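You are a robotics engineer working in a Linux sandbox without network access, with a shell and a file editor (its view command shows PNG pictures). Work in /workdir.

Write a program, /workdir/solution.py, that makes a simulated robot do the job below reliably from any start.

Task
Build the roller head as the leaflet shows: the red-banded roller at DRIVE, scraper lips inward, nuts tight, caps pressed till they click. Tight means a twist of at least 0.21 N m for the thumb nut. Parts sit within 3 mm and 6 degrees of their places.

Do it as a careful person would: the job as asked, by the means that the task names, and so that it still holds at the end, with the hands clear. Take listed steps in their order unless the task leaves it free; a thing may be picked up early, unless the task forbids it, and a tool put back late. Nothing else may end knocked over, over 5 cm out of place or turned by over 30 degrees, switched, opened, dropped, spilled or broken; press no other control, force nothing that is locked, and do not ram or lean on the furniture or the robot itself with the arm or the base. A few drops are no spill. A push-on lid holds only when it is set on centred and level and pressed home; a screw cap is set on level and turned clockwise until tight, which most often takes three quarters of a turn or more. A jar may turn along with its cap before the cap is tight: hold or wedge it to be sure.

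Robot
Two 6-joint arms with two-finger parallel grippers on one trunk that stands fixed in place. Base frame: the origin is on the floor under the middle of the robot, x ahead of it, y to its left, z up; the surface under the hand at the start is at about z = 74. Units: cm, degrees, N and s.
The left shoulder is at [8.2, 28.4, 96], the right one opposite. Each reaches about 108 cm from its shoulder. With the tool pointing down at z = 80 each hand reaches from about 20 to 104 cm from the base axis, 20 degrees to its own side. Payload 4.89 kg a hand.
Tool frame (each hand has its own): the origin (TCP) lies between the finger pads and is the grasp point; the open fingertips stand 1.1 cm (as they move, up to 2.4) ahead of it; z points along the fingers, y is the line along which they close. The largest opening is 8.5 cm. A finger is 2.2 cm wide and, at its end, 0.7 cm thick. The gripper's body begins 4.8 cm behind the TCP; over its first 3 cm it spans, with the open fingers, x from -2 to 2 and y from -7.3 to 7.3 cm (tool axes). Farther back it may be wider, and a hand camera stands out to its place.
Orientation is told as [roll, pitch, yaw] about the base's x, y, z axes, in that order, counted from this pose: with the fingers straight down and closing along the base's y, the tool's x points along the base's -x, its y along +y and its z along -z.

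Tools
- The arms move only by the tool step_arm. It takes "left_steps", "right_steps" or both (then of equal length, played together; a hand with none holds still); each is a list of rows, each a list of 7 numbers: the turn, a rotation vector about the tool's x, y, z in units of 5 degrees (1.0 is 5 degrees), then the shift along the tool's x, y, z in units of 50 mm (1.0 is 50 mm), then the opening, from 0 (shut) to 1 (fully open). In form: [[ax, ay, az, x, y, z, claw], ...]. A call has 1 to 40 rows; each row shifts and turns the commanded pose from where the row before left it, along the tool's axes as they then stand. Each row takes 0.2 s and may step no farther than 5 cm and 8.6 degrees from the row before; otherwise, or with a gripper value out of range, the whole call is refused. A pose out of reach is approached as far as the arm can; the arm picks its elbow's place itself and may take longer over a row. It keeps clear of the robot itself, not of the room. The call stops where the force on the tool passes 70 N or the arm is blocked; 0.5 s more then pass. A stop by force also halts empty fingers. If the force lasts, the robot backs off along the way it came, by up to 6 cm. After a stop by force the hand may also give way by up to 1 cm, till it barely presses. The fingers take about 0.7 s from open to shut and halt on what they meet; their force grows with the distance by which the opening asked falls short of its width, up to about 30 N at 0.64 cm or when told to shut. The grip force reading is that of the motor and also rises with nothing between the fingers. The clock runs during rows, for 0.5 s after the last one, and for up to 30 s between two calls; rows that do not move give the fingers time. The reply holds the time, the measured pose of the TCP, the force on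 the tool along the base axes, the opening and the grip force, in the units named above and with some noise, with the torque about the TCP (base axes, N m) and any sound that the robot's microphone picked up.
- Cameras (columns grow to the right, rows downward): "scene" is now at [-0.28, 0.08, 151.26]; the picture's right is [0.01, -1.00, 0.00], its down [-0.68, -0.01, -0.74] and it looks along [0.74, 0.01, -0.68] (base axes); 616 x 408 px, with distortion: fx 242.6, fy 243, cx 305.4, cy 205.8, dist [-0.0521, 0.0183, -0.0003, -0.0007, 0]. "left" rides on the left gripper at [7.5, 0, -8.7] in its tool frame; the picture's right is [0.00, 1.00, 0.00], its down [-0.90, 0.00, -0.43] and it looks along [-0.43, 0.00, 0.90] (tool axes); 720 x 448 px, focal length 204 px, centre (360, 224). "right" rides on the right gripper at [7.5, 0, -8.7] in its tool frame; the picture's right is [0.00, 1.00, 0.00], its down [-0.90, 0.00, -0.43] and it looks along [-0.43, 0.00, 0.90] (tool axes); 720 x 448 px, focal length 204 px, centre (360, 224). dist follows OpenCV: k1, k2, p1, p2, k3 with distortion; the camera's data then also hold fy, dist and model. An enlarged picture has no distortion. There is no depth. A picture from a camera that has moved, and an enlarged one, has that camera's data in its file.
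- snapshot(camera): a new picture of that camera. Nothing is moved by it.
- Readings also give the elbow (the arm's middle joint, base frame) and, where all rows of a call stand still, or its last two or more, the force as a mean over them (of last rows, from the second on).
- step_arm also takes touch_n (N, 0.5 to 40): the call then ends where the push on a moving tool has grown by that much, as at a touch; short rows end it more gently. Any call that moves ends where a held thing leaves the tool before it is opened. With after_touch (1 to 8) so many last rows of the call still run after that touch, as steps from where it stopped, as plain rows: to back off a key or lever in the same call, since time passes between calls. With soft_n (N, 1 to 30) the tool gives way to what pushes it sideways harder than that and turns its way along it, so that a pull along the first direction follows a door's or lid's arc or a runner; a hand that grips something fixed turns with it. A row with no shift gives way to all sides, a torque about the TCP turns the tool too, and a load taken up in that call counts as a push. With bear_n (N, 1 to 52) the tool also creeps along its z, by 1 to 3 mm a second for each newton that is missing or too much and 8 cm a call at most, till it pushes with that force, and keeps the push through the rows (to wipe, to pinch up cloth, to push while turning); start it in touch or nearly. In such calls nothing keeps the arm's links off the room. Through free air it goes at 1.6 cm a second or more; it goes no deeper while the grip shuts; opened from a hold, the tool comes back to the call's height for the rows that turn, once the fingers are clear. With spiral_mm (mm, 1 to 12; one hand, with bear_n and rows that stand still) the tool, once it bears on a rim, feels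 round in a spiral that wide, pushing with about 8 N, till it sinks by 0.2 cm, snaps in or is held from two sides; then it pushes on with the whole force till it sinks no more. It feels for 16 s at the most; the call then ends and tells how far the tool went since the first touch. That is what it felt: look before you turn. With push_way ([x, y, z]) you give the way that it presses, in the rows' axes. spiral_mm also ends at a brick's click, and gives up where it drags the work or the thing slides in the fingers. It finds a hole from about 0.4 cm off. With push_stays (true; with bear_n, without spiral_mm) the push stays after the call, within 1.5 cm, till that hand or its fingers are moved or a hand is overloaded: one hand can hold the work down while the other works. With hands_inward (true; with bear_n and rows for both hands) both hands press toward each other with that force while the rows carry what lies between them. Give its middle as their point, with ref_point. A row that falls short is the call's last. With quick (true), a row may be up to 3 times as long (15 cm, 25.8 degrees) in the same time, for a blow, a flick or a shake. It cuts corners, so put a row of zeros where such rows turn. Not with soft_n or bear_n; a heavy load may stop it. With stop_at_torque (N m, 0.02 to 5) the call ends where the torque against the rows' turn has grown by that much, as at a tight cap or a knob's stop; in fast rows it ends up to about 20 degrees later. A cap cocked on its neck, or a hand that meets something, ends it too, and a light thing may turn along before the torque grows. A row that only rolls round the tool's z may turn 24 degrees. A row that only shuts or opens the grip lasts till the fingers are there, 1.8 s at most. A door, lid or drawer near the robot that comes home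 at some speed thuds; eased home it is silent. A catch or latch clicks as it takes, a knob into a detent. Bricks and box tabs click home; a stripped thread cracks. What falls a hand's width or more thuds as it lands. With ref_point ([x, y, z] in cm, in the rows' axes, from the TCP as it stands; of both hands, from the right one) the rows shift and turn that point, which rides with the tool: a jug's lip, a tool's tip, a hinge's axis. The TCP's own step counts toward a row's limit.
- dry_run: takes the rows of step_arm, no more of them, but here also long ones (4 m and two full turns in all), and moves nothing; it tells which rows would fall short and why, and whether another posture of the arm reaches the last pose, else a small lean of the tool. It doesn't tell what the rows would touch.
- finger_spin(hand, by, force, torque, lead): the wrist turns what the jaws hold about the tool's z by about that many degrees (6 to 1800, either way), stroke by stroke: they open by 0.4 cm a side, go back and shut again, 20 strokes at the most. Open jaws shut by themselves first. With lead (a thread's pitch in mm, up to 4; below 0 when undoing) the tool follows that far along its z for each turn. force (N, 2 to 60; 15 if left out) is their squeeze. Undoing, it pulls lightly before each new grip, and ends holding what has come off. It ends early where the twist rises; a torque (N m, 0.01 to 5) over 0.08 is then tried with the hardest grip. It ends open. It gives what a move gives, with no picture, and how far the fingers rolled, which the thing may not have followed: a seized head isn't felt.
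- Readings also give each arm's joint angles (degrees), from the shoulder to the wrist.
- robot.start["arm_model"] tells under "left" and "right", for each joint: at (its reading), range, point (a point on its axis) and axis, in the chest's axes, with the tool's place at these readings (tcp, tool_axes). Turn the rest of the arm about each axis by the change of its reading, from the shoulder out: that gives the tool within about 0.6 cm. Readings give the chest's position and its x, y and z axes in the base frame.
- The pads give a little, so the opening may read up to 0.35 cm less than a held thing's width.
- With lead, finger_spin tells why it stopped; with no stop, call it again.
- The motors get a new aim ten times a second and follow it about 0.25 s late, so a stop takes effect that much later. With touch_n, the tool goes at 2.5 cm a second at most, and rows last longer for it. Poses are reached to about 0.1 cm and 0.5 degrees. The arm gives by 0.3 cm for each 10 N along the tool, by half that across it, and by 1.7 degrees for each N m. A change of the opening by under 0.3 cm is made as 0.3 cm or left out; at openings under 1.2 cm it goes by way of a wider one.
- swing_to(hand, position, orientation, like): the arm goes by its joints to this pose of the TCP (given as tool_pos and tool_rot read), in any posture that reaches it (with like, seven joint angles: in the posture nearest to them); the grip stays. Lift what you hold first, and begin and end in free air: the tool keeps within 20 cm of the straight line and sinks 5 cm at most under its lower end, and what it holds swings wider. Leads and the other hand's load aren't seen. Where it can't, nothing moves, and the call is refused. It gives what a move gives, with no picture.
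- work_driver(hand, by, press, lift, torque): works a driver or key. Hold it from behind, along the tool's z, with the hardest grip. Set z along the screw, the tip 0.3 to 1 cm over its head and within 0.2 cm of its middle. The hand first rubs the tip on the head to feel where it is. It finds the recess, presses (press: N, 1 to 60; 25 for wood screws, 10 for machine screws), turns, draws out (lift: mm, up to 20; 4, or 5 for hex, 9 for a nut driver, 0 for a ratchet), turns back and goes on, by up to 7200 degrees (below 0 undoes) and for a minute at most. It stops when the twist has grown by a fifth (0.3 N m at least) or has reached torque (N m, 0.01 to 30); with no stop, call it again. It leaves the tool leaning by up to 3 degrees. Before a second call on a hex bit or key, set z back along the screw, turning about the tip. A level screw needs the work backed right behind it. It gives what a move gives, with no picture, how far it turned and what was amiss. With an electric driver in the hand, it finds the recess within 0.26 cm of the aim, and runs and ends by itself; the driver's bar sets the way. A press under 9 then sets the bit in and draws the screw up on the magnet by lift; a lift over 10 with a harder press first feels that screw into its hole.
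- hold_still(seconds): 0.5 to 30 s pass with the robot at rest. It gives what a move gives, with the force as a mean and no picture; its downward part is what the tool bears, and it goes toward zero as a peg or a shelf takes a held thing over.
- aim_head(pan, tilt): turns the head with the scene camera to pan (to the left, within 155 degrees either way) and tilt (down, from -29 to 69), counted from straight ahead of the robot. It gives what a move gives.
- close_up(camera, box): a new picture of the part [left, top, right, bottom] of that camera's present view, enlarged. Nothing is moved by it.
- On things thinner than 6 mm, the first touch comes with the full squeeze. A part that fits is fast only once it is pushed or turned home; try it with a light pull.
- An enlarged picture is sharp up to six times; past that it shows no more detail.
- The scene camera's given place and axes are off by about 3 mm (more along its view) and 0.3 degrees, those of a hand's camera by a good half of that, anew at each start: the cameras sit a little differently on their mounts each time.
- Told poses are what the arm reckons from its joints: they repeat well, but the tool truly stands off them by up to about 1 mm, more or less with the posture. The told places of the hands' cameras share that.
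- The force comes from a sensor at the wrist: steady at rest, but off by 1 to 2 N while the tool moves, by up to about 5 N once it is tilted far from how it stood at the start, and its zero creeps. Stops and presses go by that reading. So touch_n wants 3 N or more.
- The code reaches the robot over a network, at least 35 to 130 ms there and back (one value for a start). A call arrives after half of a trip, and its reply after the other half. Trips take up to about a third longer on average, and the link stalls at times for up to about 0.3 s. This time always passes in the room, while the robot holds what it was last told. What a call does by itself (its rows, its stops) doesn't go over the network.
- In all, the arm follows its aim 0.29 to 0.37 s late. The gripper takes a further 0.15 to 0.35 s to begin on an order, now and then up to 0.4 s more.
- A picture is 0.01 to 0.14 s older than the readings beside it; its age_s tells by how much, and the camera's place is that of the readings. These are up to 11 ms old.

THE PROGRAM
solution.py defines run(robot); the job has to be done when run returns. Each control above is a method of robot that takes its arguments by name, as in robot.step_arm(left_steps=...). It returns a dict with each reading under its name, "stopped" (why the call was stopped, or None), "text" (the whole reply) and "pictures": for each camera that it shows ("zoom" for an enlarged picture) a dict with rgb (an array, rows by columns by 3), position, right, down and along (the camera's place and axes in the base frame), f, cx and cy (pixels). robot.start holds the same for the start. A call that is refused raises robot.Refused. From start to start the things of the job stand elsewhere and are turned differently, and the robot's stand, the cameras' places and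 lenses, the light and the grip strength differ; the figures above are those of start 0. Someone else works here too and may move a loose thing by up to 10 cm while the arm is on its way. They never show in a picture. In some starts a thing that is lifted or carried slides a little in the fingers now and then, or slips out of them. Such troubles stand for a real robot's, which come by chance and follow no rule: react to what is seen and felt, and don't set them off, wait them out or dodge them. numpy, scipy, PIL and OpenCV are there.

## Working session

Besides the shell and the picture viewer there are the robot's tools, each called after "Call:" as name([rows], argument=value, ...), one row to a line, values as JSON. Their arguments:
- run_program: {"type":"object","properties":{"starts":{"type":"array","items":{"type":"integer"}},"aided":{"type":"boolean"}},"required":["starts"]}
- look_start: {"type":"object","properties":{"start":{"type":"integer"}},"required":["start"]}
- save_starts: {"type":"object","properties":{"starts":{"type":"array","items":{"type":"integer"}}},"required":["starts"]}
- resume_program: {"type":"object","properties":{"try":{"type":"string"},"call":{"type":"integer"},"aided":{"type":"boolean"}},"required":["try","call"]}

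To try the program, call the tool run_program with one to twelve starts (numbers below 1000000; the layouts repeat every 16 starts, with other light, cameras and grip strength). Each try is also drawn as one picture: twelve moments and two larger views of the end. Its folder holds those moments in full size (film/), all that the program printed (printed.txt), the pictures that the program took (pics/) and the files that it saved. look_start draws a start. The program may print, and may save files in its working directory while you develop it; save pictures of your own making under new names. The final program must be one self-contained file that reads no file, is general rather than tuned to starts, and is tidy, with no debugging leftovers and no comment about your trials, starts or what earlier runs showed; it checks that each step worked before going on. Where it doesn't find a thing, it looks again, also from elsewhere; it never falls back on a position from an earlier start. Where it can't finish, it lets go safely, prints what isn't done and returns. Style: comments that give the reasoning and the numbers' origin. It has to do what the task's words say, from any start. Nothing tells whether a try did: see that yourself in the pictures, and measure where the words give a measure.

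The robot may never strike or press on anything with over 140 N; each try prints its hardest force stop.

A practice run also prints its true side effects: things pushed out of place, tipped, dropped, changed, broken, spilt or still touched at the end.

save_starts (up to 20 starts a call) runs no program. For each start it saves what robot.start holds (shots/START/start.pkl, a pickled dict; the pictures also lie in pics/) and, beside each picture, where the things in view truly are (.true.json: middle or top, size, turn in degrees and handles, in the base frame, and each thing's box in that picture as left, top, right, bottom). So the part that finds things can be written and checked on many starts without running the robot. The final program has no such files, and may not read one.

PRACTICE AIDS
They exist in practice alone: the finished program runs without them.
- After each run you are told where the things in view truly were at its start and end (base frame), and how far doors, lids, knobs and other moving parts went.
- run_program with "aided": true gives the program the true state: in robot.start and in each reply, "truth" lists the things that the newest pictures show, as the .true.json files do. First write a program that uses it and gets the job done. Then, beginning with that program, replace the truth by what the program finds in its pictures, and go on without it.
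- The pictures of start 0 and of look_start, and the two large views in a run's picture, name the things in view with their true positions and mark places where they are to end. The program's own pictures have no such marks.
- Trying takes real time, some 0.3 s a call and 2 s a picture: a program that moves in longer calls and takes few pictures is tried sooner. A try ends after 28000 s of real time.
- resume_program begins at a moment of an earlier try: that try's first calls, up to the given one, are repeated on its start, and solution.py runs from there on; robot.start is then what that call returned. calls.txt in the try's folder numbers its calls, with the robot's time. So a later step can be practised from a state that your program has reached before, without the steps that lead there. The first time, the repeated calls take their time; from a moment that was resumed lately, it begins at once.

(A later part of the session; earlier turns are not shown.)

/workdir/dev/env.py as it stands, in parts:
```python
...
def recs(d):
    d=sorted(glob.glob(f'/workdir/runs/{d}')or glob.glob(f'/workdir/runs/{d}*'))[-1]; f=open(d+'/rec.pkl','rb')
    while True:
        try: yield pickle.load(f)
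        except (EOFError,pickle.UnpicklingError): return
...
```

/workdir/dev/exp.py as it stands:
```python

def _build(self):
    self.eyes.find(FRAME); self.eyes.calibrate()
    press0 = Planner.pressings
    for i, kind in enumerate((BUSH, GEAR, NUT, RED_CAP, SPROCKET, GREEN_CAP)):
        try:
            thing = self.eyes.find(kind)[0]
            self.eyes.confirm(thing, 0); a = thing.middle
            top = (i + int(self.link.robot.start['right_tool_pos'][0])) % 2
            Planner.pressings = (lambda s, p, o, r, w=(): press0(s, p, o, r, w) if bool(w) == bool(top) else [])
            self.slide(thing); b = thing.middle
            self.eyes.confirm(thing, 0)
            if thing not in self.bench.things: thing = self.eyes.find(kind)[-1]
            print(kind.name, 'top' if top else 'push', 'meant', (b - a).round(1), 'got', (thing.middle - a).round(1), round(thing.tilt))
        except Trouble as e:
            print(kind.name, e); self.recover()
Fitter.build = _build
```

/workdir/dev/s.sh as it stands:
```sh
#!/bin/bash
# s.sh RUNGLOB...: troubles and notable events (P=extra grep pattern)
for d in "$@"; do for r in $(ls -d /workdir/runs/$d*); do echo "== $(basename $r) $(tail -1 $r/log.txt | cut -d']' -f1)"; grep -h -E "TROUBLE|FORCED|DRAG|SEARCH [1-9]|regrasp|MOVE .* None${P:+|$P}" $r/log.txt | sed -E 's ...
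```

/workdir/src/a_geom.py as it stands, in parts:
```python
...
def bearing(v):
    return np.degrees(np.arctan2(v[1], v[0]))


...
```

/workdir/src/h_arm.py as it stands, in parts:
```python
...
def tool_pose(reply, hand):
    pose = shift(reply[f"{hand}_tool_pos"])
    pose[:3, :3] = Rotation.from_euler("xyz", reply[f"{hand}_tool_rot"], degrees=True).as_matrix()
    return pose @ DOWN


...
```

Call:
run_program(starts=[216,217,218,219,220,221,222,223], aided=true)

```text
start 216: the program ran to its end; ended at 1537 s after 867 calls; force stops 0; side effects: none; picture: runs/027_start216/film.png
truly, at the start (base frame, cm): roller head frame middle [86.7, -5.5, 81.3], turned -90.0 degrees; bronze bush middle [71.6, -1.4, 74.9], turned -138.0 degrees; bronze bush middle [96.1, 20.3, 75.7], turned -59.0 degrees; bronze bush middle [73.3, -8.5, 74.9], turned -24.0 degrees; bronze bush middle [94.2, 33.7, 75.7], turned -42.0 degrees; idle roller middle [103.5, 24.7, 81.5], turned -87.0 degrees; roller scraper middle [85.2, 34.6, 79.6], turned -58.0 degrees; nylon gear middle [70.6, -16.1, 74.7], turned 107.0 degrees; drive roller middle [95.4, 11.0, 82.2], turned -41.0 degrees; roller scraper middle [86.7, 21.3, 79.6], turned -79.0 degrees; nylon gear middle [84.2, -34.3, 75.5], turned 36.0 degrees; bearing plate middle [95.2, -37.5, 76.3], turned -86.0 degrees; chain sprocket middle [97.1, -8.2, 74.7], turned -128.0 degrees; thumb nut middle [78.8, -19.9, 74.8], turned -129.0 degrees; green shaft cap middle [80.8, -43.3, 75.5], turned 173.0 degrees; thumb nut middle [69.1, -34.5, 74.8], turned -6.0 degrees
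truly, at the end (base frame, cm): roller head frame middle [86.7, -5.5, 81.3], turned -90.0 degrees; bronze bush middle [86.7, -2.9, 76.1], turned -18.0 degrees; bronze bush middle [86.7, -8.1, 76.1], turned -9.0 degrees; bronze bush middle [86.7, -8.2, 87.1], turned -117.0 degrees; idle roller middle [86.8, -2.9, 82.9], turned -90.0 degrees; roller scraper middle [86.7, -12.6, 81.0], turned 90.0 degrees; nylon gear middle [86.8, -2.9, 88.7], turned 179.0 degrees; drive roller middle [86.7, -8.1, 83.6], turned -61.0 degrees; roller scraper middle [86.7, 1.7, 81.0], turned -90.0 degrees; nylon gear middle [86.7, -8.1, 88.7], turned 123.0 degrees; bearing plate middle [86.8, -5.6, 86.7], turned 90.0 degrees; chain sprocket middle [86.8, -8.2, 90.1], turned -151.0 degrees; thumb nut middle [86.7, -13.5, 88.0], turned -142.0 degrees; green shaft cap middle [86.8, -2.9, 90.2], turned -157.0 degrees; thumb nut middle [86.7, 2.5, 88.0], turned 29.0 degrees; red shaft cap middle [86.7, -8.1, 91.6], turned 27.0 degrees
Setback: the gear is no longer where it was.
The roller head is built.

start 217: the program ran to its end; ended at 1730 s after 1015 calls; force stops 0; side effects: none; picture: runs/027_start217/film.png
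truly, at the start (base frame, cm): roller head frame middle [86.3, -1.2, 81.3], turned 84.0 degrees; bronze bush middle [71.2, 9.3, 74.9], turned 57.0 degrees; bronze bush middle [68.4, 45.3, 74.9], turned -35.0 degrees; bronze bush middle [75.0, -0.8, 74.9], turned -71.0 degrees; bronze bush middle [66.9, -7.0, 74.9], turned 80.0 degrees; idle roller middle [94.8, 32.9, 81.5], turned -175.0 degrees; roller scraper middle [76.8, 38.7, 79.6], turned 18.0 degrees; nylon gear middle [75.3, -50.1, 74.7], turned -82.0 degrees; drive roller middle [98.2, 25.7, 82.2], turned 107.0 degrees; roller scraper middle [83.4, 29.0, 79.6], turned -50.0 degrees; nylon gear middle [76.6, -33.7, 75.5], turned -87.0 degrees; bearing plate middle [88.7, -29.5, 76.3], turned -90.0 degrees; chain sprocket middle [101.5, -29.0, 74.7], turned -7.0 degrees; thumb nut middle [74.1, -16.8, 75.6], turned 146.0 degrees; green shaft cap middle [64.1, -31.2, 74.7], turned 95.0 degrees; thumb nut middle [65.1, -21.8, 74.8], turned -127.0 degrees
truly, at the end (base frame, cm): roller head frame middle [86.3, -1.2, 81.3], turned 84.0 degrees; bronze bush middle [86.5, 1.4, 76.1], turned 50.0 degrees; bronze bush middle [86.5, 1.4, 87.1], turned -69.0 degrees; bronze bush middle [86.0, -3.8, 76.1], turned -62.0 degrees; bronze bush middle [86.0, -3.8, 87.1], turned 90.0 degrees; idle roller middle [86.0, -3.8, 82.9], turned 144.0 degrees; roller scraper middle [85.5, -8.2, 81.0], turned 84.0 degrees; nylon gear middle [86.5, 1.4, 88.7], turned -10.0 degrees; drive roller middle [86.5, 1.4, 83.6], turned 84.0 degrees; roller scraper middle [87.1, 5.9, 81.0], turned -96.0 degrees; nylon gear middle [86.0, -3.8, 88.7], turned -36.0 degrees; bearing plate middle [86.2, -1.2, 86.7], turned 84.0 degrees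; chain sprocket middle [86.6, 1.4, 90.1], turned -5.0 degrees; thumb nut middle [85.4, -9.1, 88.0], turned 114.0 degrees; green shaft cap middle [86.0, -3.8, 90.2], turned 150.0 degrees; thumb nut middle [87.1, 6.8, 88.0], turned -158.0 degrees
Setback: the nut at the IDLE end is not tight.
The roller head is built.

start 218: the program ran to its end; ended at 1673 s after 992 calls; force stops 0; side effects: none; picture: runs/027_start218/film.png
truly, at the start (base frame, cm): roller head frame middle [84.5, -4.6, 81.3], turned 46.0 degrees; bronze bush middle [69.2, 10.5, 74.9], turned -178.0 degrees; bronze bush middle [64.3, 26.9, 74.9], turned 38.0 degrees; bronze bush middle [65.7, 15.4, 74.9], turned 12.0 degrees; bronze bush middle [97.4, 9.1, 74.9], turned 82.0 degrees; idle roller middle [94.0, 38.9, 82.3], turned -56.0 degrees; roller scraper middle [87.6, 40.1, 79.6], turned -75.0 degrees; nylon gear middle [67.7, 0.1, 74.7], turned -178.0 degrees; drive roller middle [94.0, 22.3, 83.0], turned -24.0 degrees; roller scraper middle [78.0, 30.3, 79.6], turned -88.0 degrees; nylon gear middle [82.0, -30.8, 75.5], turned -89.0 degrees; bearing plate middle [92.0, -30.2, 76.3], turned -89.0 degrees; chain sprocket middle [76.2, -50.7, 74.7], turned 55.0 degrees; thumb nut middle [67.3, -6.4, 74.8], turned -50.0 degrees; green shaft cap middle [65.7, -34.2, 74.7], turned -161.0 degrees; thumb nut middle [73.2, -26.2, 75.6], turned -14.0 degrees
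truly, at the end (base frame, cm): roller head frame middle [84.5, -4.6, 81.3], turned 46.0 degrees; bronze bush middle [82.7, -6.5, 76.1], turned 173.0 degrees; bronze bush middle [86.3, -2.8, 87.1], turned 7.0 degrees; bronze bush middle [82.6, -6.5, 87.1], turned -4.0 degrees; idle roller middle [82.7, -6.5, 82.9], turned -89.0 degrees; roller scraper middle [79.5, -9.8, 81.0], turned 45.0 degrees; nylon gear middle [82.7, -6.5, 88.7], turned -178.0 degrees; drive roller middle [86.3, -2.8, 83.6], turned -39.0 degrees; roller scraper middle [89.4, 0.5, 81.0], turned -135.0 degrees; nylon gear middle [86.3, -2.8, 88.7], turned -35.0 degrees; bearing plate middle [84.4, -4.7, 86.7], turned -134.0 degrees; chain sprocket middle [86.3, -2.8, 90.1], turned 50.0 degrees; thumb nut middle [78.9, -10.4, 88.0], turned -103.0 degrees; green shaft cap middle [82.7, -6.5, 90.2], turned -127.0 degrees; thumb nut middle [90.1, 1.1, 88.0], turned 5.0 degrees; red shaft cap middle [86.3, -2.8, 91.6], turned 123.0 degrees
Setback: the scraper slipped out of the fingers.
Setback: the scraper sits badly in the fingers.
The roller head is built.

start 219: the program ran to its end; ended at 1636 s after 981 calls; force stops 0; side effects: none; picture: runs/027_start219/film.png
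truly, at the start (base frame, cm): roller head frame middle [84.3, 1.1, 81.3], turned -8.0 degrees; bronze bush middle [73.6, 43.2, 75.7], turned 38.0 degrees; bronze bush middle [88.7, 13.3, 74.9], turned -110.0 degrees; bronze bush middle [88.7, 33.0, 75.7], turned -130.0 degrees; bronze bush middle [98.8, 29.8, 74.9], turned 118.0 degrees; idle roller middle [98.9, 39.0, 81.5], turned 43.0 degrees; roller scraper middle [80.7, 43.7, 79.6], turned -134.0 degrees; nylon gear middle [76.1, -40.0, 75.1], turned 82.0 degrees; drive roller middle [83.7, 15.4, 76.7], turned 134.0 degrees; roller scraper middle [79.2, 28.6, 79.6], turned -90.0 degrees; nylon gear middle [79.8, -28.8, 75.5], turned 60.0 degrees; bearing plate middle [88.7, -24.5, 76.3], turned -90.0 degrees; chain sprocket middle [68.6, -4.9, 74.7], turned 147.0 degrees; thumb nut middle [80.4, -10.1, 74.8], turned -121.0 degrees; green shaft cap middle [68.2, -25.6, 75.5], turned -124.0 degrees; thumb nut middle [63.0, -13.3, 74.8], turned -92.0 degrees
truly, at the end (base frame, cm): roller head frame middle [84.3, 1.1, 81.3], turned -8.0 degrees; bronze bush middle [86.8, 0.8, 87.1], turned 1.0 degrees; bronze bush middle [86.8, 0.8, 76.1], turned 128.0 degrees; bronze bush middle [81.6, 1.5, 87.1], turned 93.0 degrees; idle roller middle [81.6, 1.5, 82.9], turned 23.0 degrees; roller scraper middle [91.3, 0.2, 81.0], turned 172.0 degrees; nylon gear middle [86.8, 0.7, 88.7], turned -162.0 degrees; drive roller middle [86.8, 0.7, 83.6], turned 21.0 degrees; roller scraper middle [77.2, 2.0, 81.0], turned -8.0 degrees; nylon gear middle [81.6, 1.5, 88.7], turned 22.0 degrees; bearing plate middle [84.3, 1.1, 86.7], turned -8.0 degrees; chain sprocket middle [86.8, 0.7, 90.1], turned 112.0 degrees; thumb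 nut middle [76.3, 2.2, 88.0], turned 146.0 degrees; green shaft cap middle [81.6, 1.5, 90.2], turned -100.0 degrees; thumb nut middle [92.2, 0.1, 88.0], turned -79.0 degrees; red shaft cap middle [86.8, 0.7, 91.6], turned -12.0 degrees
The roller head is built.

start 220: the program ran to its end; ended at 1602 s after 990 calls; force stops 0; side effects: none; picture: runs/027_start220/film.png
truly, at the start (base frame, cm): roller head frame middle [84.5, 7.9, 81.3], turned -158.0 degrees; bronze bush middle [72.7, 21.0, 74.9], turned -154.0 degrees; bronze bush middle [96.2, 56.1, 74.9], turned -113.0 degrees; bronze bush middle [69.7, 28.8, 74.9], turned 69.0 degrees; bronze bush middle [78.6, 57.8, 74.9], turned 67.0 degrees; idle roller middle [101.5, 43.8, 81.5], turned 81.0 degrees; roller scraper middle [90.3, 56.4, 75.9], turned -13.0 degrees; nylon gear middle [101.4, -22.7, 75.1], turned -96.0 degrees; drive roller middle [94.8, 28.6, 83.0], turned -26.0 degrees; roller scraper middle [87.7, 39.8, 79.6], turned -4.0 degrees; nylon gear middle [81.4, -22.8, 75.5], turned 115.0 degrees; bearing plate middle [93.7, -19.5, 76.3], turned -90.0 degrees; chain sprocket middle [83.7, -12.5, 75.5], turned 34.0 degrees; thumb nut middle [69.7, -1.1, 74.8], turned 49.0 degrees; green shaft cap middle [70.4, -24.4, 74.7], turned -46.0 degrees; thumb nut middle [71.4, -19.8, 75.1], turned 161.0 degrees
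truly, at the end (base frame, cm): roller head frame middle [84.5, 7.9, 81.3], turned -158.0 degrees; bronze bush middle [82.1, 6.9, 76.1], turned -177.0 degrees; bronze bush middle [86.9, 8.9, 87.1], turned -122.0 degrees; bronze bush middle [86.9, 8.9, 76.1], turned 49.0 degrees; bronze bush middle [82.1, 6.9, 87.1], turned 30.0 degrees; idle roller middle [86.9, 8.9, 82.9], turned 81.0 degrees; roller scraper middle [91.1, 10.6, 81.0], turned -158.0 degrees; nylon gear middle [86.9, 8.9, 88.7], turned -99.0 degrees; drive roller middle [82.1, 7.0, 83.6], turned -42.0 degrees; roller scraper middle [77.9, 5.2, 81.0], turned 22.0 degrees; nylon gear middle [82.1, 7.0, 88.7], turned 134.0 degrees; bearing plate middle [84.5, 7.9, 86.7], turned -158.0 degrees; chain sprocket middle [82.1, 6.9, 90.1], turned 48.0 degrees; thumb nut middle [77.1, 4.9, 88.0], turned 30.0 degrees; green shaft cap middle [86.9, 8.9, 90.2], turned -24.0 degrees; thumb nut middle [91.9, 10.9, 88.0], turned -41.0 degrees
Setback: the bush slipped out of the fingers.
The roller head is built.

start 221: the program ran to its end; ended at 1772 s after 1045 calls; force stops 0; side effects: none; picture: runs/027_start221/film.png
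truly, at the start (base frame, cm): roller head frame middle [86.9, 9.6, 81.3], turned 12.0 degrees; bronze bush middle [95.4, 51.0, 75.7], turned 38.0 degrees; bronze bush middle [80.7, 20.3, 74.9], turned -9.0 degrees; bronze bush middle [84.7, 51.0, 75.7], turned 7.0 degrees; bronze bush middle [105.1, 11.4, 74.9], turned -174.0 degrees; idle roller middle [94.7, 30.4, 77.3], turned 17.0 degrees; roller scraper middle [76.6, 42.7, 79.6], turned 178.0 degrees; nylon gear middle [80.0, -12.5, 75.3], turned 30.0 degrees; drive roller middle [79.8, 28.1, 77.3], turned 106.0 degrees; roller scraper middle [85.6, 38.6, 79.6], turned 24.0 degrees; nylon gear middle [94.1, -23.1, 75.5], turned 76.0 degrees; bearing plate middle [102.0, -22.3, 76.3], turned -91.0 degrees; chain sprocket middle [76.1, -24.3, 74.7], turned -83.0 degrees; thumb nut middle [76.6, -2.4, 74.8], turned -108.0 degrees; green shaft cap middle [85.6, -25.8, 75.5], turned 166.0 degrees; thumb nut middle [82.0, -19.7, 75.6], turned 19.0 degrees
truly, at the end (base frame, cm): roller head frame middle [86.9, 9.6, 81.3], turned 12.0 degrees; bronze bush middle [84.4, 9.1, 87.1], turned 3.0 degrees; bronze bush middle [84.3, 9.1, 76.1], turned -13.0 degrees; bronze bush middle [89.5, 10.1, 76.1], turned 47.0 degrees; idle roller middle [84.4, 9.1, 82.9], turned 161.0 degrees; roller scraper middle [93.9, 11.0, 81.0], turned -168.0 degrees; nylon gear middle [84.4, 9.1, 88.7], turned 162.0 degrees; drive roller middle [89.5, 10.1, 83.6], turned 12.0 degrees; roller scraper middle [79.9, 8.1, 81.0], turned 12.0 degrees; nylon gear middle [89.5, 10.1, 88.7], turned 99.0 degrees; bearing plate middle [87.0, 9.6, 86.7], turned -169.0 degrees; chain sprocket middle [89.5, 10.1, 90.1], turned -79.0 degrees; thumb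 nut middle [79.1, 8.0, 88.0], turned -126.0 degrees; green shaft cap middle [84.4, 9.1, 90.2], turned -167.0 degrees; thumb nut middle [94.7, 11.3, 88.0], turned 33.0 degrees; red shaft cap middle [89.5, 10.1, 91.7], turned 39.0 degrees
The roller head is built.

start 222: the program ran to its end; ended at 1507 s after 884 calls; force stops 0; side effects: none; picture: runs/027_start222/film.png
truly, at the start (base frame, cm): roller head frame middle [81.6, -0.6, 81.3], turned -178.0 degrees; bronze bush middle [90.7, 37.3, 74.9], turned -160.0 degrees; bronze bush middle [81.6, 37.8, 74.9], turned -76.0 degrees; bronze bush middle [77.2, -13.5, 74.9], turned -155.0 degrees; bronze bush middle [96.2, -9.6, 74.9], turned 62.0 degrees; idle roller middle [102.6, 28.3, 81.5], turned -75.0 degrees; roller scraper middle [81.1, 30.3, 79.6], turned -103.0 degrees; nylon gear middle [79.0, -55.0, 74.7], turned -127.0 degrees; drive roller middle [89.3, 11.7, 83.0], turned 109.0 degrees; roller scraper middle [85.4, 18.9, 79.6], turned -81.0 degrees; nylon gear middle [83.7, -35.0, 75.5], turned -90.0 degrees; bearing plate middle [93.7, -34.5, 76.3], turned -90.0 degrees; chain sprocket middle [91.5, -17.2, 74.7], turned 159.0 degrees; thumb nut middle [68.7, -9.1, 74.8], turned -118.0 degrees; green shaft cap middle [70.9, -38.0, 74.9], turned 55.0 degrees; thumb nut middle [68.0, -33.8, 74.8], turned 66.0 degrees
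truly, at the end (base frame, cm): roller head frame middle [81.7, -0.6, 81.3], turned -178.0 degrees; bronze bush middle [84.2, -0.5, 87.1], turned 18.0 degrees; bronze bush middle [79.1, -0.6, 87.1], turned -88.0 degrees; bronze bush middle [79.0, -0.7, 76.1], turned -137.0 degrees; bronze bush middle [84.2, -0.5, 76.1], turned 79.0 degrees; idle roller middle [84.2, -0.5, 82.9], turned -72.0 degrees; roller scraper middle [88.8, -0.3, 81.0], turned -178.0 degrees; nylon gear middle [79.0, -0.6, 88.7], turned -91.0 degrees; drive roller middle [79.0, -0.7, 83.6], turned 93.0 degrees; roller scraper middle [74.6, -0.8, 81.0], turned 2.0 degrees; nylon gear middle [84.2, -0.5, 88.7], turned -73.0 degrees; bearing plate middle [81.6, -0.6, 86.7], turned -178.0 degrees; chain sprocket middle [79.1, -0.6, 90.1], turned -177.0 degrees; thumb nut middle [73.7, -0.8, 88.0], turned -130.0 degrees; green shaft cap middle [84.2, -0.5, 90.2], turned -72.0 degrees; thumb nut middle [89.6, -0.3, 88.0], turned 100.0 degrees
Setback: the bush slipped out of the fingers.
Setback: the bush slipped out of the fingers.
The roller head is built.

start 223: the program ran to its end; ended at 1507 s after 864 calls; force stops 0; side effects: none; picture: runs/027_start223/film.png
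truly, at the start (base frame, cm): roller head frame middle [87.6, -2.0, 81.3], turned -93.0 degrees; bronze bush middle [75.5, 44.8, 74.9], turned 49.0 degrees; bronze bush middle [96.8, -5.4, 74.9], turned 136.0 degrees; bronze bush middle [97.5, 2.4, 74.9], turned 10.0 degrees; bronze bush middle [86.5, 46.3, 74.9], turned -92.0 degrees; idle roller middle [94.6, 47.8, 76.5], turned -179.0 degrees; roller scraper middle [79.8, 35.0, 79.6], turned -3.0 degrees; nylon gear middle [74.4, 4.8, 74.7], turned -116.0 degrees; drive roller middle [85.9, 16.1, 83.0], turned -156.0 degrees; roller scraper middle [79.7, 19.1, 79.6], turned -94.0 degrees; nylon gear middle [86.0, -39.5, 75.5], turned -84.0 degrees; bearing plate middle [95.9, -38.0, 76.3], turned -84.0 degrees; chain sprocket middle [70.5, -7.2, 74.7], turned 154.0 degrees; thumb nut middle [76.4, -19.2, 74.8], turned -32.0 degrees; green shaft cap middle [75.2, -40.3, 75.5], turned 76.0 degrees; thumb nut middle [68.7, -25.2, 74.8], turned 141.0 degrees
truly, at the end (base frame, cm): roller head frame middle [87.6, -2.0, 81.3], turned -93.0 degrees; bronze bush middle [87.5, -4.6, 87.1], turned 1.0 degrees; bronze bush middle [87.7, 0.6, 76.1], turned 149.0 degrees; idle roller middle [87.7, 0.6, 82.9], turned -49.0 degrees; roller scraper middle [87.3, -9.1, 81.0], turned 87.0 degrees; nylon gear middle [87.7, 0.6, 88.7], turned -49.0 degrees; drive roller middle [87.5, -4.6, 83.6], turned -167.0 degrees; roller scraper middle [87.9, 5.1, 81.0], turned -93.0 degrees; nylon gear middle [87.5, -4.6, 88.7], turned 11.0 degrees; bearing plate middle [87.6, -2.0, 86.7], turned 88.0 degrees; chain sprocket middle [87.5, -4.6, 90.1], turned -167.0 degrees; thumb nut middle [87.2, -10.0, 88.0], turned -43.0 degrees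; green shaft cap middle [87.7, 0.6, 90.2], turned 117.0 degrees; thumb nut middle [87.9, 6.0, 88.0], turned 155.0 degrees; red shaft cap middle [87.5, -4.6, 91.6], turned -55.0 degrees
Setback: the gear slipped out of the fingers.
The roller head is built.
```

```bash
cd /workdir && P="HEARD thud|tight" dev/s.sh 027; grep -h -E "cap.*(False|True)$|HEARD|pressed" runs/027_start221/log.txt | cut -c1-120; grep -n -E "STROKES|stroke|twists|tight" runs/027_start217/log.txt | sed -E 's/ t[0-9]+ c[0-9]+\]/]/; s/ +/ /g' | cut -c1-150 | tail -42
```

```text
== 027_start216 [867 t1537 c68
[176] MOVE scraper left None 0.2 lean 0;x2 [477] tight [0.2, 0.3, 0.3] 0.1;[693] ! the gear is no longer where it was 
== 027_start217 [1015 t1730 c68
[168] MOVE scraper left None 0.1 lean 0;[502] tight [0.2, 0.2, 0.2] 0.1;[502] ! the nut-I is not tight ;[577] tight [0.2, 0.3, 0.3] 0.1;[819] tight [0.2, 0.2, 0.3] 0.0
== 027_start218 [992 t1673 c71
[163] ! the scraper slipped ;[190] ! the scraper sits badly in the fingers ;[505] tight [0.2, 0.3, 0.3] 0.0;[833] tight [0.2, 0.3, 0.3] 0.1
== 027_start219 [981 t1636 c68
[466] tight [0.2, 0.3, 0.3] 0.1;[814] tight [0.2, 0.3, 0.3] 0.0
== 027_start220 [990 t1602 c67
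[170] MOVE scraper left None 6.5 lean 40;[295] HEARD thud;[296] ! the bush slipped ;[487] tight [0.2, 0.3, 0.3] 0.1;[506] regrasp 0.5 [-0.0 -0.0 -0.0 -0.6 -0.0 -0.3];[829] tight [0.2, 0.3, 0.4] 0.2
== 027_start221 [1045 t1772 c106
[116] MOVE idle roller left None 1.7 lean 13;[227] MOVE plate right None 18.7 lean 16;[308] DRAG bush left [104.6 12.0 78.2] [0.4 -0.4 -0.7] [-2.5 4.3 0.] 0.0;[516] tight [0.2, 0.3, 0.3] 0.1;[898] tight [0.2, 0.3, 0.3] 0.0
== 027_start222 [884 t1507 c82
[253] MOVE bush left None 10.8 lean 40;[267] ! the bush slipped ;[283] MOVE bush left None 11.6 lean 40;[307] MOVE bush left None 16.8 lean 33;[321] ! the bush slipped ;[505] tight [0.2, 0.4, 0.4] 0.0;[729] tight [0.2, 0.3, 0.3] 0.0
== 027_start223 [864 t1507 c66
[173] MOVE scraper left None 0.1 lean 0;x2 [453] tight [0.2, 0.3, 0.3] 0.0;[698] HEARD thud;[699] ! the gear slipped 
[1006 t1704 c105]   HEARD snap
[1008 t1706 c105]   seat red cap at the DRIVE end [0.06 0.15 1.4 ] True
[1035 t1743 c106]   seat green cap at the IDLE end [-0.05  0.17  1.8 ] False
[1041 t1764 c106]   HEARD snap
[1041 t1764 c106]   pressed [ 0.2   0.05 -0.04] [-0.1  0.6  1.8] True
[1044 t1767 c106]   seat green cap at the IDLE end [ 0.18  0.08 -0.78] True
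322:[412] stroke False 240 force [0.02 0.03 0.05] high 87.25
325:[421] stroke True 184 force [-0.18 0.11 0.05] high 87.17
327:[439] twists [ 0.02 -0.04 0.06 0.07 0.08 0.12 0.15 0.1 0.12 0.16 0.18 0.18 0.23]
328:[441] stroke True 26 force [ 0.16 -0.11 0.17] high 87.08
330:[459] twists [0.17 0.09 0.17 0.15 0.18 0.08 0.09 0.11 0.03 0.04 0. 0.01 0.13]
331:[461] stroke True 26 force [ 2.29 0.29 -1.33] high 87.09
333:[479] twists [ 0.2 0.2 0.15 0.15 0.17 0.16 0.12 0.12 0.05 0.05 0.04 -0.04 0.07]
334:[481] stroke True 26 force [-0.1 -0.11 -2.66] high 87.11
336:[499] twists [ 0.24 0.19 0.21 0.23 0.15 0.15 0.17 0.11 0.09 0.07 0.03 -0.01 -0.07]
337:[502] tight [np.float64(0.23002910400116147), np.float64(0.23008951572284883), np.float64(0.24000035247403098)] 0.10512139182969804
338:[502] TROUBLE the nut at the IDLE end is not tight 
348:[516] STROKES right 0.0 0.0 [184 -56]
352:[527] stroke True 0 force [-0.06 -0.01 0.1 ] high 87.21
354:[545] twists [0.21 0.25 0.19 0.2 0.18 0.19 0.12 0.13 0.12 0.07 0.03 0. 0.02]
355:[547] stroke True 26 force [-0.04 -0.17 0.05] high 87.17
357:[565] twists [0.26 0.26 0.23 0.26 0.22 0.14 0.2 0.12 0.1 0.13 0.07 0.02 0.04]
358:[567] stroke True 26 force [-0.03 -0.21 0.08] high 87.18
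360:[574] twists [0.34 0.32]
361:[577] tight [np.float64(0.2600116104019166), np.float64(0.3199557115073369), np.float64(0.34003455502200247)] 0.1369405051497381
387:[611] STROKES left 9.999999999999975 0.08999999999999996 [ 56 -104]
390:[621] stroke False 160 force [0.93 2.77 0.13] high 87.96
392:[630] stroke False 160 force [1.56 2.01 1.92] high 87.86
394:[639] stroke False 160 force [ 0.4 0.16 -0.04] high 87.8
396:[648] stroke False 160 force [1.14 0.1 0.17] high 87.74
398:[657] stroke False 160 force [ 1.23 -0.18 0.02] high 87.69
400:[666] stroke False 160 force [ 1.35 -0.23 2.38] high 87.62
402:[675] stroke False 160 force [ 0.64 -0.05 0. ] high 87.55
404:[684] stroke False 160 force [ 0. -0.15 0.03] high 87.5
406:[693] stroke False 160 force [ 0.41 -0.05 -0.03] high 87.43
408:[702] stroke False 160 force [ 1.26 -0.33 0.1 ] high 87.39
410:[711] stroke False 160 force [-0.09 0.11 -0.05] high 87.34
412:[720] stroke False 160 force [-2.93 0.61 0.04] high 87.26
414:[729] stroke False 160 force [ 1.21 -0.23 0.04] high 87.22
417:[738] stroke True 24 force [-0.04 0.01 0.06] high 87.18
419:[756] twists [0.16 0.15 0.18 0.2 0.13 0.12 0.07 0.07 0.03 0. 0.08 0.17 0.21]
420:[758] stroke True 26 force [-0.08 0.23 -0.06] high 87.14
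422:[776] twists [ 0.19 0.22 0.18 0.19 0.15 0.17 0.15 0.15 0.09 0.1 0.04 -0.01 -0.02]
423:[778] stroke True 26 force [-0.35 0.31 0.16] high 87.16
425:[796] twists [0.22 0.24 0.23 0.19 0.21 0.16 0.19 0.15 0.14 0.11 0.11 0.07 0.07]
426:[798] stroke True 26 force [-0.13 0.26 0.16] high 87.16
428:[816] twists [0.32 0.23 0.25 0.25 0.24 0.23 0.23 0.15 0.18 0.12 0.15 0.1 0.1 ]
429:[819] tight [np.float64(0.24952921100296835), np.float64(0.2504973176177272), np.float64(0.3216446457984884)] 0.0967072699921232
```

```bash
cd /workdir && for r in runs/026* runs/027*; do echo "== $(basename $r) grip $(grep -h gripped $r/log.txt | awk '{print $NF}' | sort -n | awk '{a[NR]=$1}END{print a[1],a[int(NR/2)],a[NR]}')"; grep -h -E "twists|STROKES" $r/log.txt | sed -E 's/^\[[^]]*\] *//; s/ +/ /g; s/0\.([0-9])([] ])/0.\10\2/g; s/0\.//g; s/twists //; s/STROKES (.)[a-z]* ([0-9]*).*/|\1\2/' | paste -sd' ' | cut -c1-420; done
```

```text
== 026_start208 grip 20.4 26.7 27.2
|l00 [08 08 15 10 11 21 16 25 29 31 27 26 19] [ 13 09  -05 06 28 22 31] |r00 [01 10 08 06 12 08 13 09 14 21 21 29 35] [ 28 21 17 20 17 15 12 12 10 02 -04 18 20 ] [ 25 22 19 17 17 18 16 18 10 03 05 -06 03] [ 29 25 19 25 23 13 12 10 07 10 03 -09 08]
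== 026_start209 grip 40.1 40.7 41.3
|r00 [10 10 11 14 15 16 21 21 26 26 32 36] |r9 [08 13 13 15 19 21 21 27 32 26 37]
== 026_start210 grip 43.8 44.8 45.6
|r00 [10 10 10 15 13 09 07 12 10 01 07 18 16] [18 17 30 24 22 35] |r00 [ 06 07 05 13 11 14 08 20 14 22 24 26] [30 17 19 39]
== 026_start211 grip 20.5 20.7 21.8
|r00 [ 11 11 08 11 11 19 17 15 18 13 13 14] [23 31 27 32] |r00 [15 08 13 17 14 26 22 20 29 33 32]
== 026_start212 grip 29.4 29.8 30.5
|r00 [07 05 01 06 04 10 13 10 07 13 11 16 25] [ 20 23 22 22 24 16 12 14 06 05 05 -08 -02] [24 40 32] |r9 [06 08 10 10 12 17 19 18 21 21 24 30 23] [ 24 19 16 09 13 11 02 -01 12 21 26 34]
== 026_start213 grip 30.9 31.9 32.4
|l00 [ 05 08 10 09 07 06 -02 09 07 12 09 13 15] [19 14 22 29 27 24 23 26 15 15 18 16 18] [17 27 33 40 ] |l00 [09 10 10 06 09 12 16 12 05 07 05 03 02] [26 25 33 31]
== 026_start214 grip 40.1 40.7 41.3
|r9 [10 12 12 19 16 20 19 20 32 36] |r9 [06 06 07 06 10 09 12 14 19 13 22 22 07] [31 22 25 24 44]
== 026_start215 grip 27.2 27.6 28.5
|l00 [11 15 17 16 16 19 22 23 26 30 35] |r00 [09 10 10 09 13 14 14 17 25 27 34 35]
== 027_start216 grip 31.5 31.8 32.1
|r00 [11 08 02 10 13 11 14 17 13 14 23 22 29] [ 24 22 35 22 15 22 18 16 18 11 11 03 -03] [23 30 ] |l9 [10 10 14 13 14 23 22 18 24 36 31]
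== 027_start217 grip 24.6 24.8 25.5
|r00 [ 02 -04 06 07 08 12 15 10 12 16 18 18 23] [17 09 17 15 18 08 09 11 03 04  01 13] [ 20 20 15 15 17 16 12 12 05 05 04 -04 07] [ 24 19 21 23 15 15 17 11 09 07 03 -01 -07] |r00 [21 25 19 20 18 19 12 13 12 07 03  02] [26 26 23 26 22 14 20 12 10 13 07 02 04] [34 32] |l9 [16 15 18 20 13 12 07 07 03  08 17 21] [ 19 22 18 19 15 17 15 15 09 10 04 -01 -02] [22 24 23 19 21 16 19 15 14 11 11 07 07] [32 23 25 25 24 23 23 15 
== 027_start218 grip 32.2 32.9 33.4
|r00 [ 10 08 17 12 11 13 18 12 12 13 12 -02 10 ] [24 31 29 34] |r19 [ 12 14 16 12 09 09 -02 07 13 18 17 17 16] [ 23 25 26 25 23 16 18 18 13 08 08 -01 01] [40 30 35]
== 027_start219 grip 24.2 24.8 25.0
|r00 [12 11 13 11 16 18 21 19 26 27 22 22 19] [04 03 12 21 30 37] |l19 [14 14 14 18 18 19 25 32 33]
== 027_start220 grip 28.2 28.7 29.2
|l00 [10 14 12 12 21 18 25 21 29 25 26 31 20 ] [ 15 06 07 - 03 24 22 29 34] |l19 [06 08 07 08 09 10 07 09 11 09 06 04 06] [ 05 07 07  02 06 09 07 04 05 06 07] [11 09 10 07 09 02 08 03 01 04 06 06 07] [ 06 -03 02  -03 05 01 - 01 08 02 03 08] [02 03 04  06 06 01  07 05 06 03 02] [08 03 03 06 02 05  03 08 04 09 01 12] [ 03 03 01 -02 06 -02 02 03 -01 06 02  03] [09 19 16 15 13 06 21 25 37 41]
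== 027_start221 grip 34.3 34.8 35.2
|l00 [08 12 13 17 18 17 23 20 18 27 18 26 26] [22 17 37 25 19 25 17 08 07 04 05 01 18] [25 37] |l19 [- - 02 02 02 01 03 03 03 01 - 04 02] [16 17 25 27 21 26 31 22 25 22 22 16 16] [37]
== 027_start222 grip 44.4 44.6 45.2
|r00 [09 09 10 13 14 16 09 14 17 14 17 23 23] [28 27 28 41 41] |r19 [14 17 18 27 26 22 23 35 34]
== 027_start223 grip 31.3 31.7 32.3
|r00 [ 09 10 06 14 10 19 20 15 09 12 05 04 -01] [22 20 26 31 33] |l9 [ 11 08 15 15 14 12 11 10 07 05 -06 05 15] [21 20 25 25 28 27 21 22 20 15 13 15 06] [36 34]
```

```bash
cd /workdir && export OPENBLAS_NUM_THREADS=1 && cat > dev/x7.py <<'E'
exec(open('/workdir/dev/env.py').read())
run,a,b=sys.argv[1],int(sys.argv[2]),int(sys.argv[3]); hand=sys.argv[4]
out=[]
for name,kw,r,k in recs(run):
    if k>b: break
    if k<a or 't' not in r: continue
    tool=tool_pose(r,hand)
    nuts=[t for t in r.get('truth',[]) if t['name']=='thumb nut' and np.linalg.norm(np.array(t['centre'])-tool[:3,3])<4]
    out.append(f"{k}:{bearing(tool[:3,1]):.0f} n{nuts[0]['yaw'] if nuts else 0:.0f} {r[hand+'_ft_torque'][2]:.2f} o{r[hand+'_opening']:.2f} g{r[hand+'_grip_force']:.0f}")
print(' | '.join(out))
E
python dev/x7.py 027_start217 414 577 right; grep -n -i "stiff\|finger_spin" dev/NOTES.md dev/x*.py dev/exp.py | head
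```

```text
415:-86 n-42 -0.01 o3.88 g0 | 416:-86 n-42 0.00 o3.88 g0 | 417:-86 n-42 0.02 o2.75 g25 | 418:88 n139 -0.10 o2.69 g25 | 419:88 n140 -0.03 o2.69 g25 | 420:88 n140 0.01 o3.88 g0 | 421:88 n140 0.01 o3.88 g0 | 422:-86 n140 -0.01 o3.88 g0 | 424:-86 n140 -0.01 o3.88 g0 | 425:-86 n140 0.00 o3.88 g0 | 426:-86 n140 -0.01 o2.75 g24 | 427:-88 n140 0.02 o2.72 g25 | 428:-90 n140 -0.04 o2.72 g25 | 429:-92 n139 0.06 o2.69 g25 | 430:-93 n138 0.07 o2.69 g25 | 431:-95 n136 0.08 o2.69 g25 | 432:-97 n135 0.12 o2.69 g25 | 433:-99 n133 0.15 o2.69 g25 | 434:-101 n131 0.10 o2.69 g24 | 435:-103 n130 0.12 o2.69 g25 | 436:-105 n128 0.16 o2.69 g24 | 437:-107 n126 0.18 o2.64 g25 | 438:-109 n125 0.18 o2.64 g24 | 439:-111 n123 0.23 o2.64 g25 | 440:-112 n123 0.01 o3.88 g0 | 441:-112 n123 0.00 o3.88 g0 | 442:-86 n123 0.01 o3.88 g0 | 444:-86 n123 0.00 o3.88 g0 | 445:-86 n123 0.00 o3.88 g0 | 446:-86 n123 0.03 o2.75 g24 | 447:-87 n122 0.17 o2.75 g24 | 448:-90 n122 0.09 o2.75 g24 | 449:-91 n122 0.17 o2.81 g25 | 450:-93 n122 0.15 o2.81 g25 | 451:-95 n121 0.18 o2.81 g25 | 452:-97 n121 0.08 o2.81 g25 | 453:-99 n121 0.09 o2.75 g25 | 454:-102 n121 0.11 o2.75 g25 | 455:-103 n121 0.03 o2.75 g24 | 456:-106 n121 0.04 o2.72 g25 | 457:-108 n121 0.00 o2.72 g25 | 458:-110 n121 0.01 o2.69 g25 | 459:-112 n121 0.13 o2.69 g24 | 460:-112 n121 0.00 o3.88 g0 | 461:-112 n121 0.00 o3.88 g0 | 462:-86 n121 0.00 o3.88 g0 | 464:-86 n121 0.00 o3.88 g0 | 465:-86 n121 0.00 o3.88 g0 | 466:-86 n121 0.04 o2.75 g25 | 467:-87 n121 0.20 o2.75 g25 | 468:-89 n121 0.20 o2.75 g25 | 469:-91 n120 0.15 o2.75 g25 | 470:-94 n120 0.15 o2.81 g25 | 471:-95 n120 0.17 o2.81 g26 | 472:-97 n120 0.16 o2.81 g24 | 473:-99 n120 0.12 o2.81 g25 | 474:-101 n120 0.12 o2.75 g25 | 475:-103 n120 0.05 o2.75 g25 | 476:-106 n120 0.05 o2.75 g25 | 477:-108 n120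 0.04 o2.72 g24 | 478:-110 n120 -0.04 o2.72 g25 | 479:-112 n120 0.07 o2.69 g24 | 480:-112 n120 0.01 o3.88 g0 | 481:-112 n120 0.01 o3.88 g0 | 482:-86 n120 0.00 o3.88 g0 | 484:-86 n120 -0.01 o3.88 g0 | 485:-86 n120 0.00 o3.88 g0 | 486:-86 n120 0.03 o2.75 g25 | 487:-87 n119 0.24 o2.75 g24 | 488:-89 n119 0.19 o2.75 g25 | 489:-91 n119 0.21 o2.75 g25 | 490:-93 n119 0.23 o2.81 g25 | 491:-95 n118 0.15 o2.81 g25 | 492:-97 n118 0.15 o2.81 g25 | 493:-99 n118 0.17 o2.81 g25 | 494:-101 n118 0.11 o2.81 g25 | 495:-103 n118 0.09 o2.75 g24 | 496:-105 n118 0.07 o2.75 g25 | 497:-108 n118 0.03 o2.75 g24 | 498:-110 n118 -0.01 o2.72 g25 | 499:-112 n118 -0.07 o2.72 g25 | 500:-112 n118 0.01 o3.93 g0 | 501:-112 n118 0.00 o3.93 g0 | 502:-112 n0 0.00 o3.93 g0 | 503:-112 n0 -0.01 o3.93 g0 | 504:90 n0 0.01 o3.88 g0 | 513:90 n0 0.01 o3.88 g0 | 514:90 n0 0.01 o3.88 g0 | 516:90 n0 0.01 o3.88 g0 | 517:90 n0 0.01 o3.93 g0 | 518:-86 n0 0.01 o3.93 g0 | 520:-86 n0 0.00 o3.93 g0 | 521:-86 n118 0.00 o3.88 g0 | 522:-86 n118 0.01 o3.88 g0 | 523:-85 n118 0.09 o2.72 g25 | 524:-86 n118 -0.04 o2.72 g25 | 525:-85 n118 0.07 o2.72 g25 | 526:-85 n118 0.02 o3.93 g0 | 527:-85 n118 0.02 o3.93 g0 | 528:-86 n118 0.01 o3.93 g0 | 530:-86 n118 0.03 o3.93 g0 | 531:-86 n118 0.02 o3.93 g0 | 532:-86 n118 0.09 o2.72 g25 | 533:-87 n118 0.23 o2.75 g25 | 534:-89 n117 0.27 o2.75 g24 | 535:-91 n117 0.21 o2.75 g25 | 536:-94 n117 0.22 o2.81 g25 | 537:-95 n117 0.20 o2.81 g25 | 538:-97 n117 0.21 o2.81 g25 | 539:-99 n117 0.14 o2.81 g24 | 540:-101 n116 0.15 o2.81 g26 | 541:-103 n116 0.14 o2.81 g26 | 542:-106 n116 0.09 o2.75 g25 | 543:-108 n116 0.05 o2.75 g25 | 544:-110 n116 0.02 o2.75 g25 | 545:-112 n116 0.04 o2.72 g25 | 546:-112 n116 0.01 o3.93 g0 | 547:-112 n116 0.02 o3.93 g0 | 548:-86 n116 0.01 o3.93 g0 | 550:-86 n116 0.01 o3.93 g0 | 551:-86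 n116 0.01 o3.93 g0 | 552:-85 n116 0.06 o2.72 g24 | 553:-87 n116 0.27 o2.72 g25 | 554:-89 n116 0.27 o2.75 g25 | 555:-91 n116 0.24 o2.75 g25 | 556:-93 n115 0.27 o2.75 g25 | 557:-95 n115 0.23 o2.75 g25 | 558:-97 n115 0.15 o2.81 g25 | 559:-99 n115 0.21 o2.81 g25 | 560:-101 n115 0.13 o2.81 g25 | 561:-103 n115 0.11 o2.81 g25 | 562:-105 n115 0.14 o2.81 g25 | 563:-107 n115 0.08 o2.75 g25 | 564:-109 n115 0.03 o2.75 g25 | 565:-111 n115 0.05 o2.75 g25 | 566:-111 n115 0.02 o3.96 g0 | 567:-111 n115 0.02 o3.96 g0 | 568:-86 n115 0.01 o3.96 g0 | 570:-86 n115 0.02 o3.96 g0 | 571:-86 n115 0.02 o3.96 g0 | 572:-86 n115 0.05 o2.69 g25 | 573:-87 n114 0.36 o2.69 g24 | 574:-89 n114 0.34 o2.72 g25 | 575:-90 n113 0.02 o3.93 g0 | 576:-90 n113 0.01 o3.93 g0 | 577:-90 n0 -0.01 o3.93 g0
```

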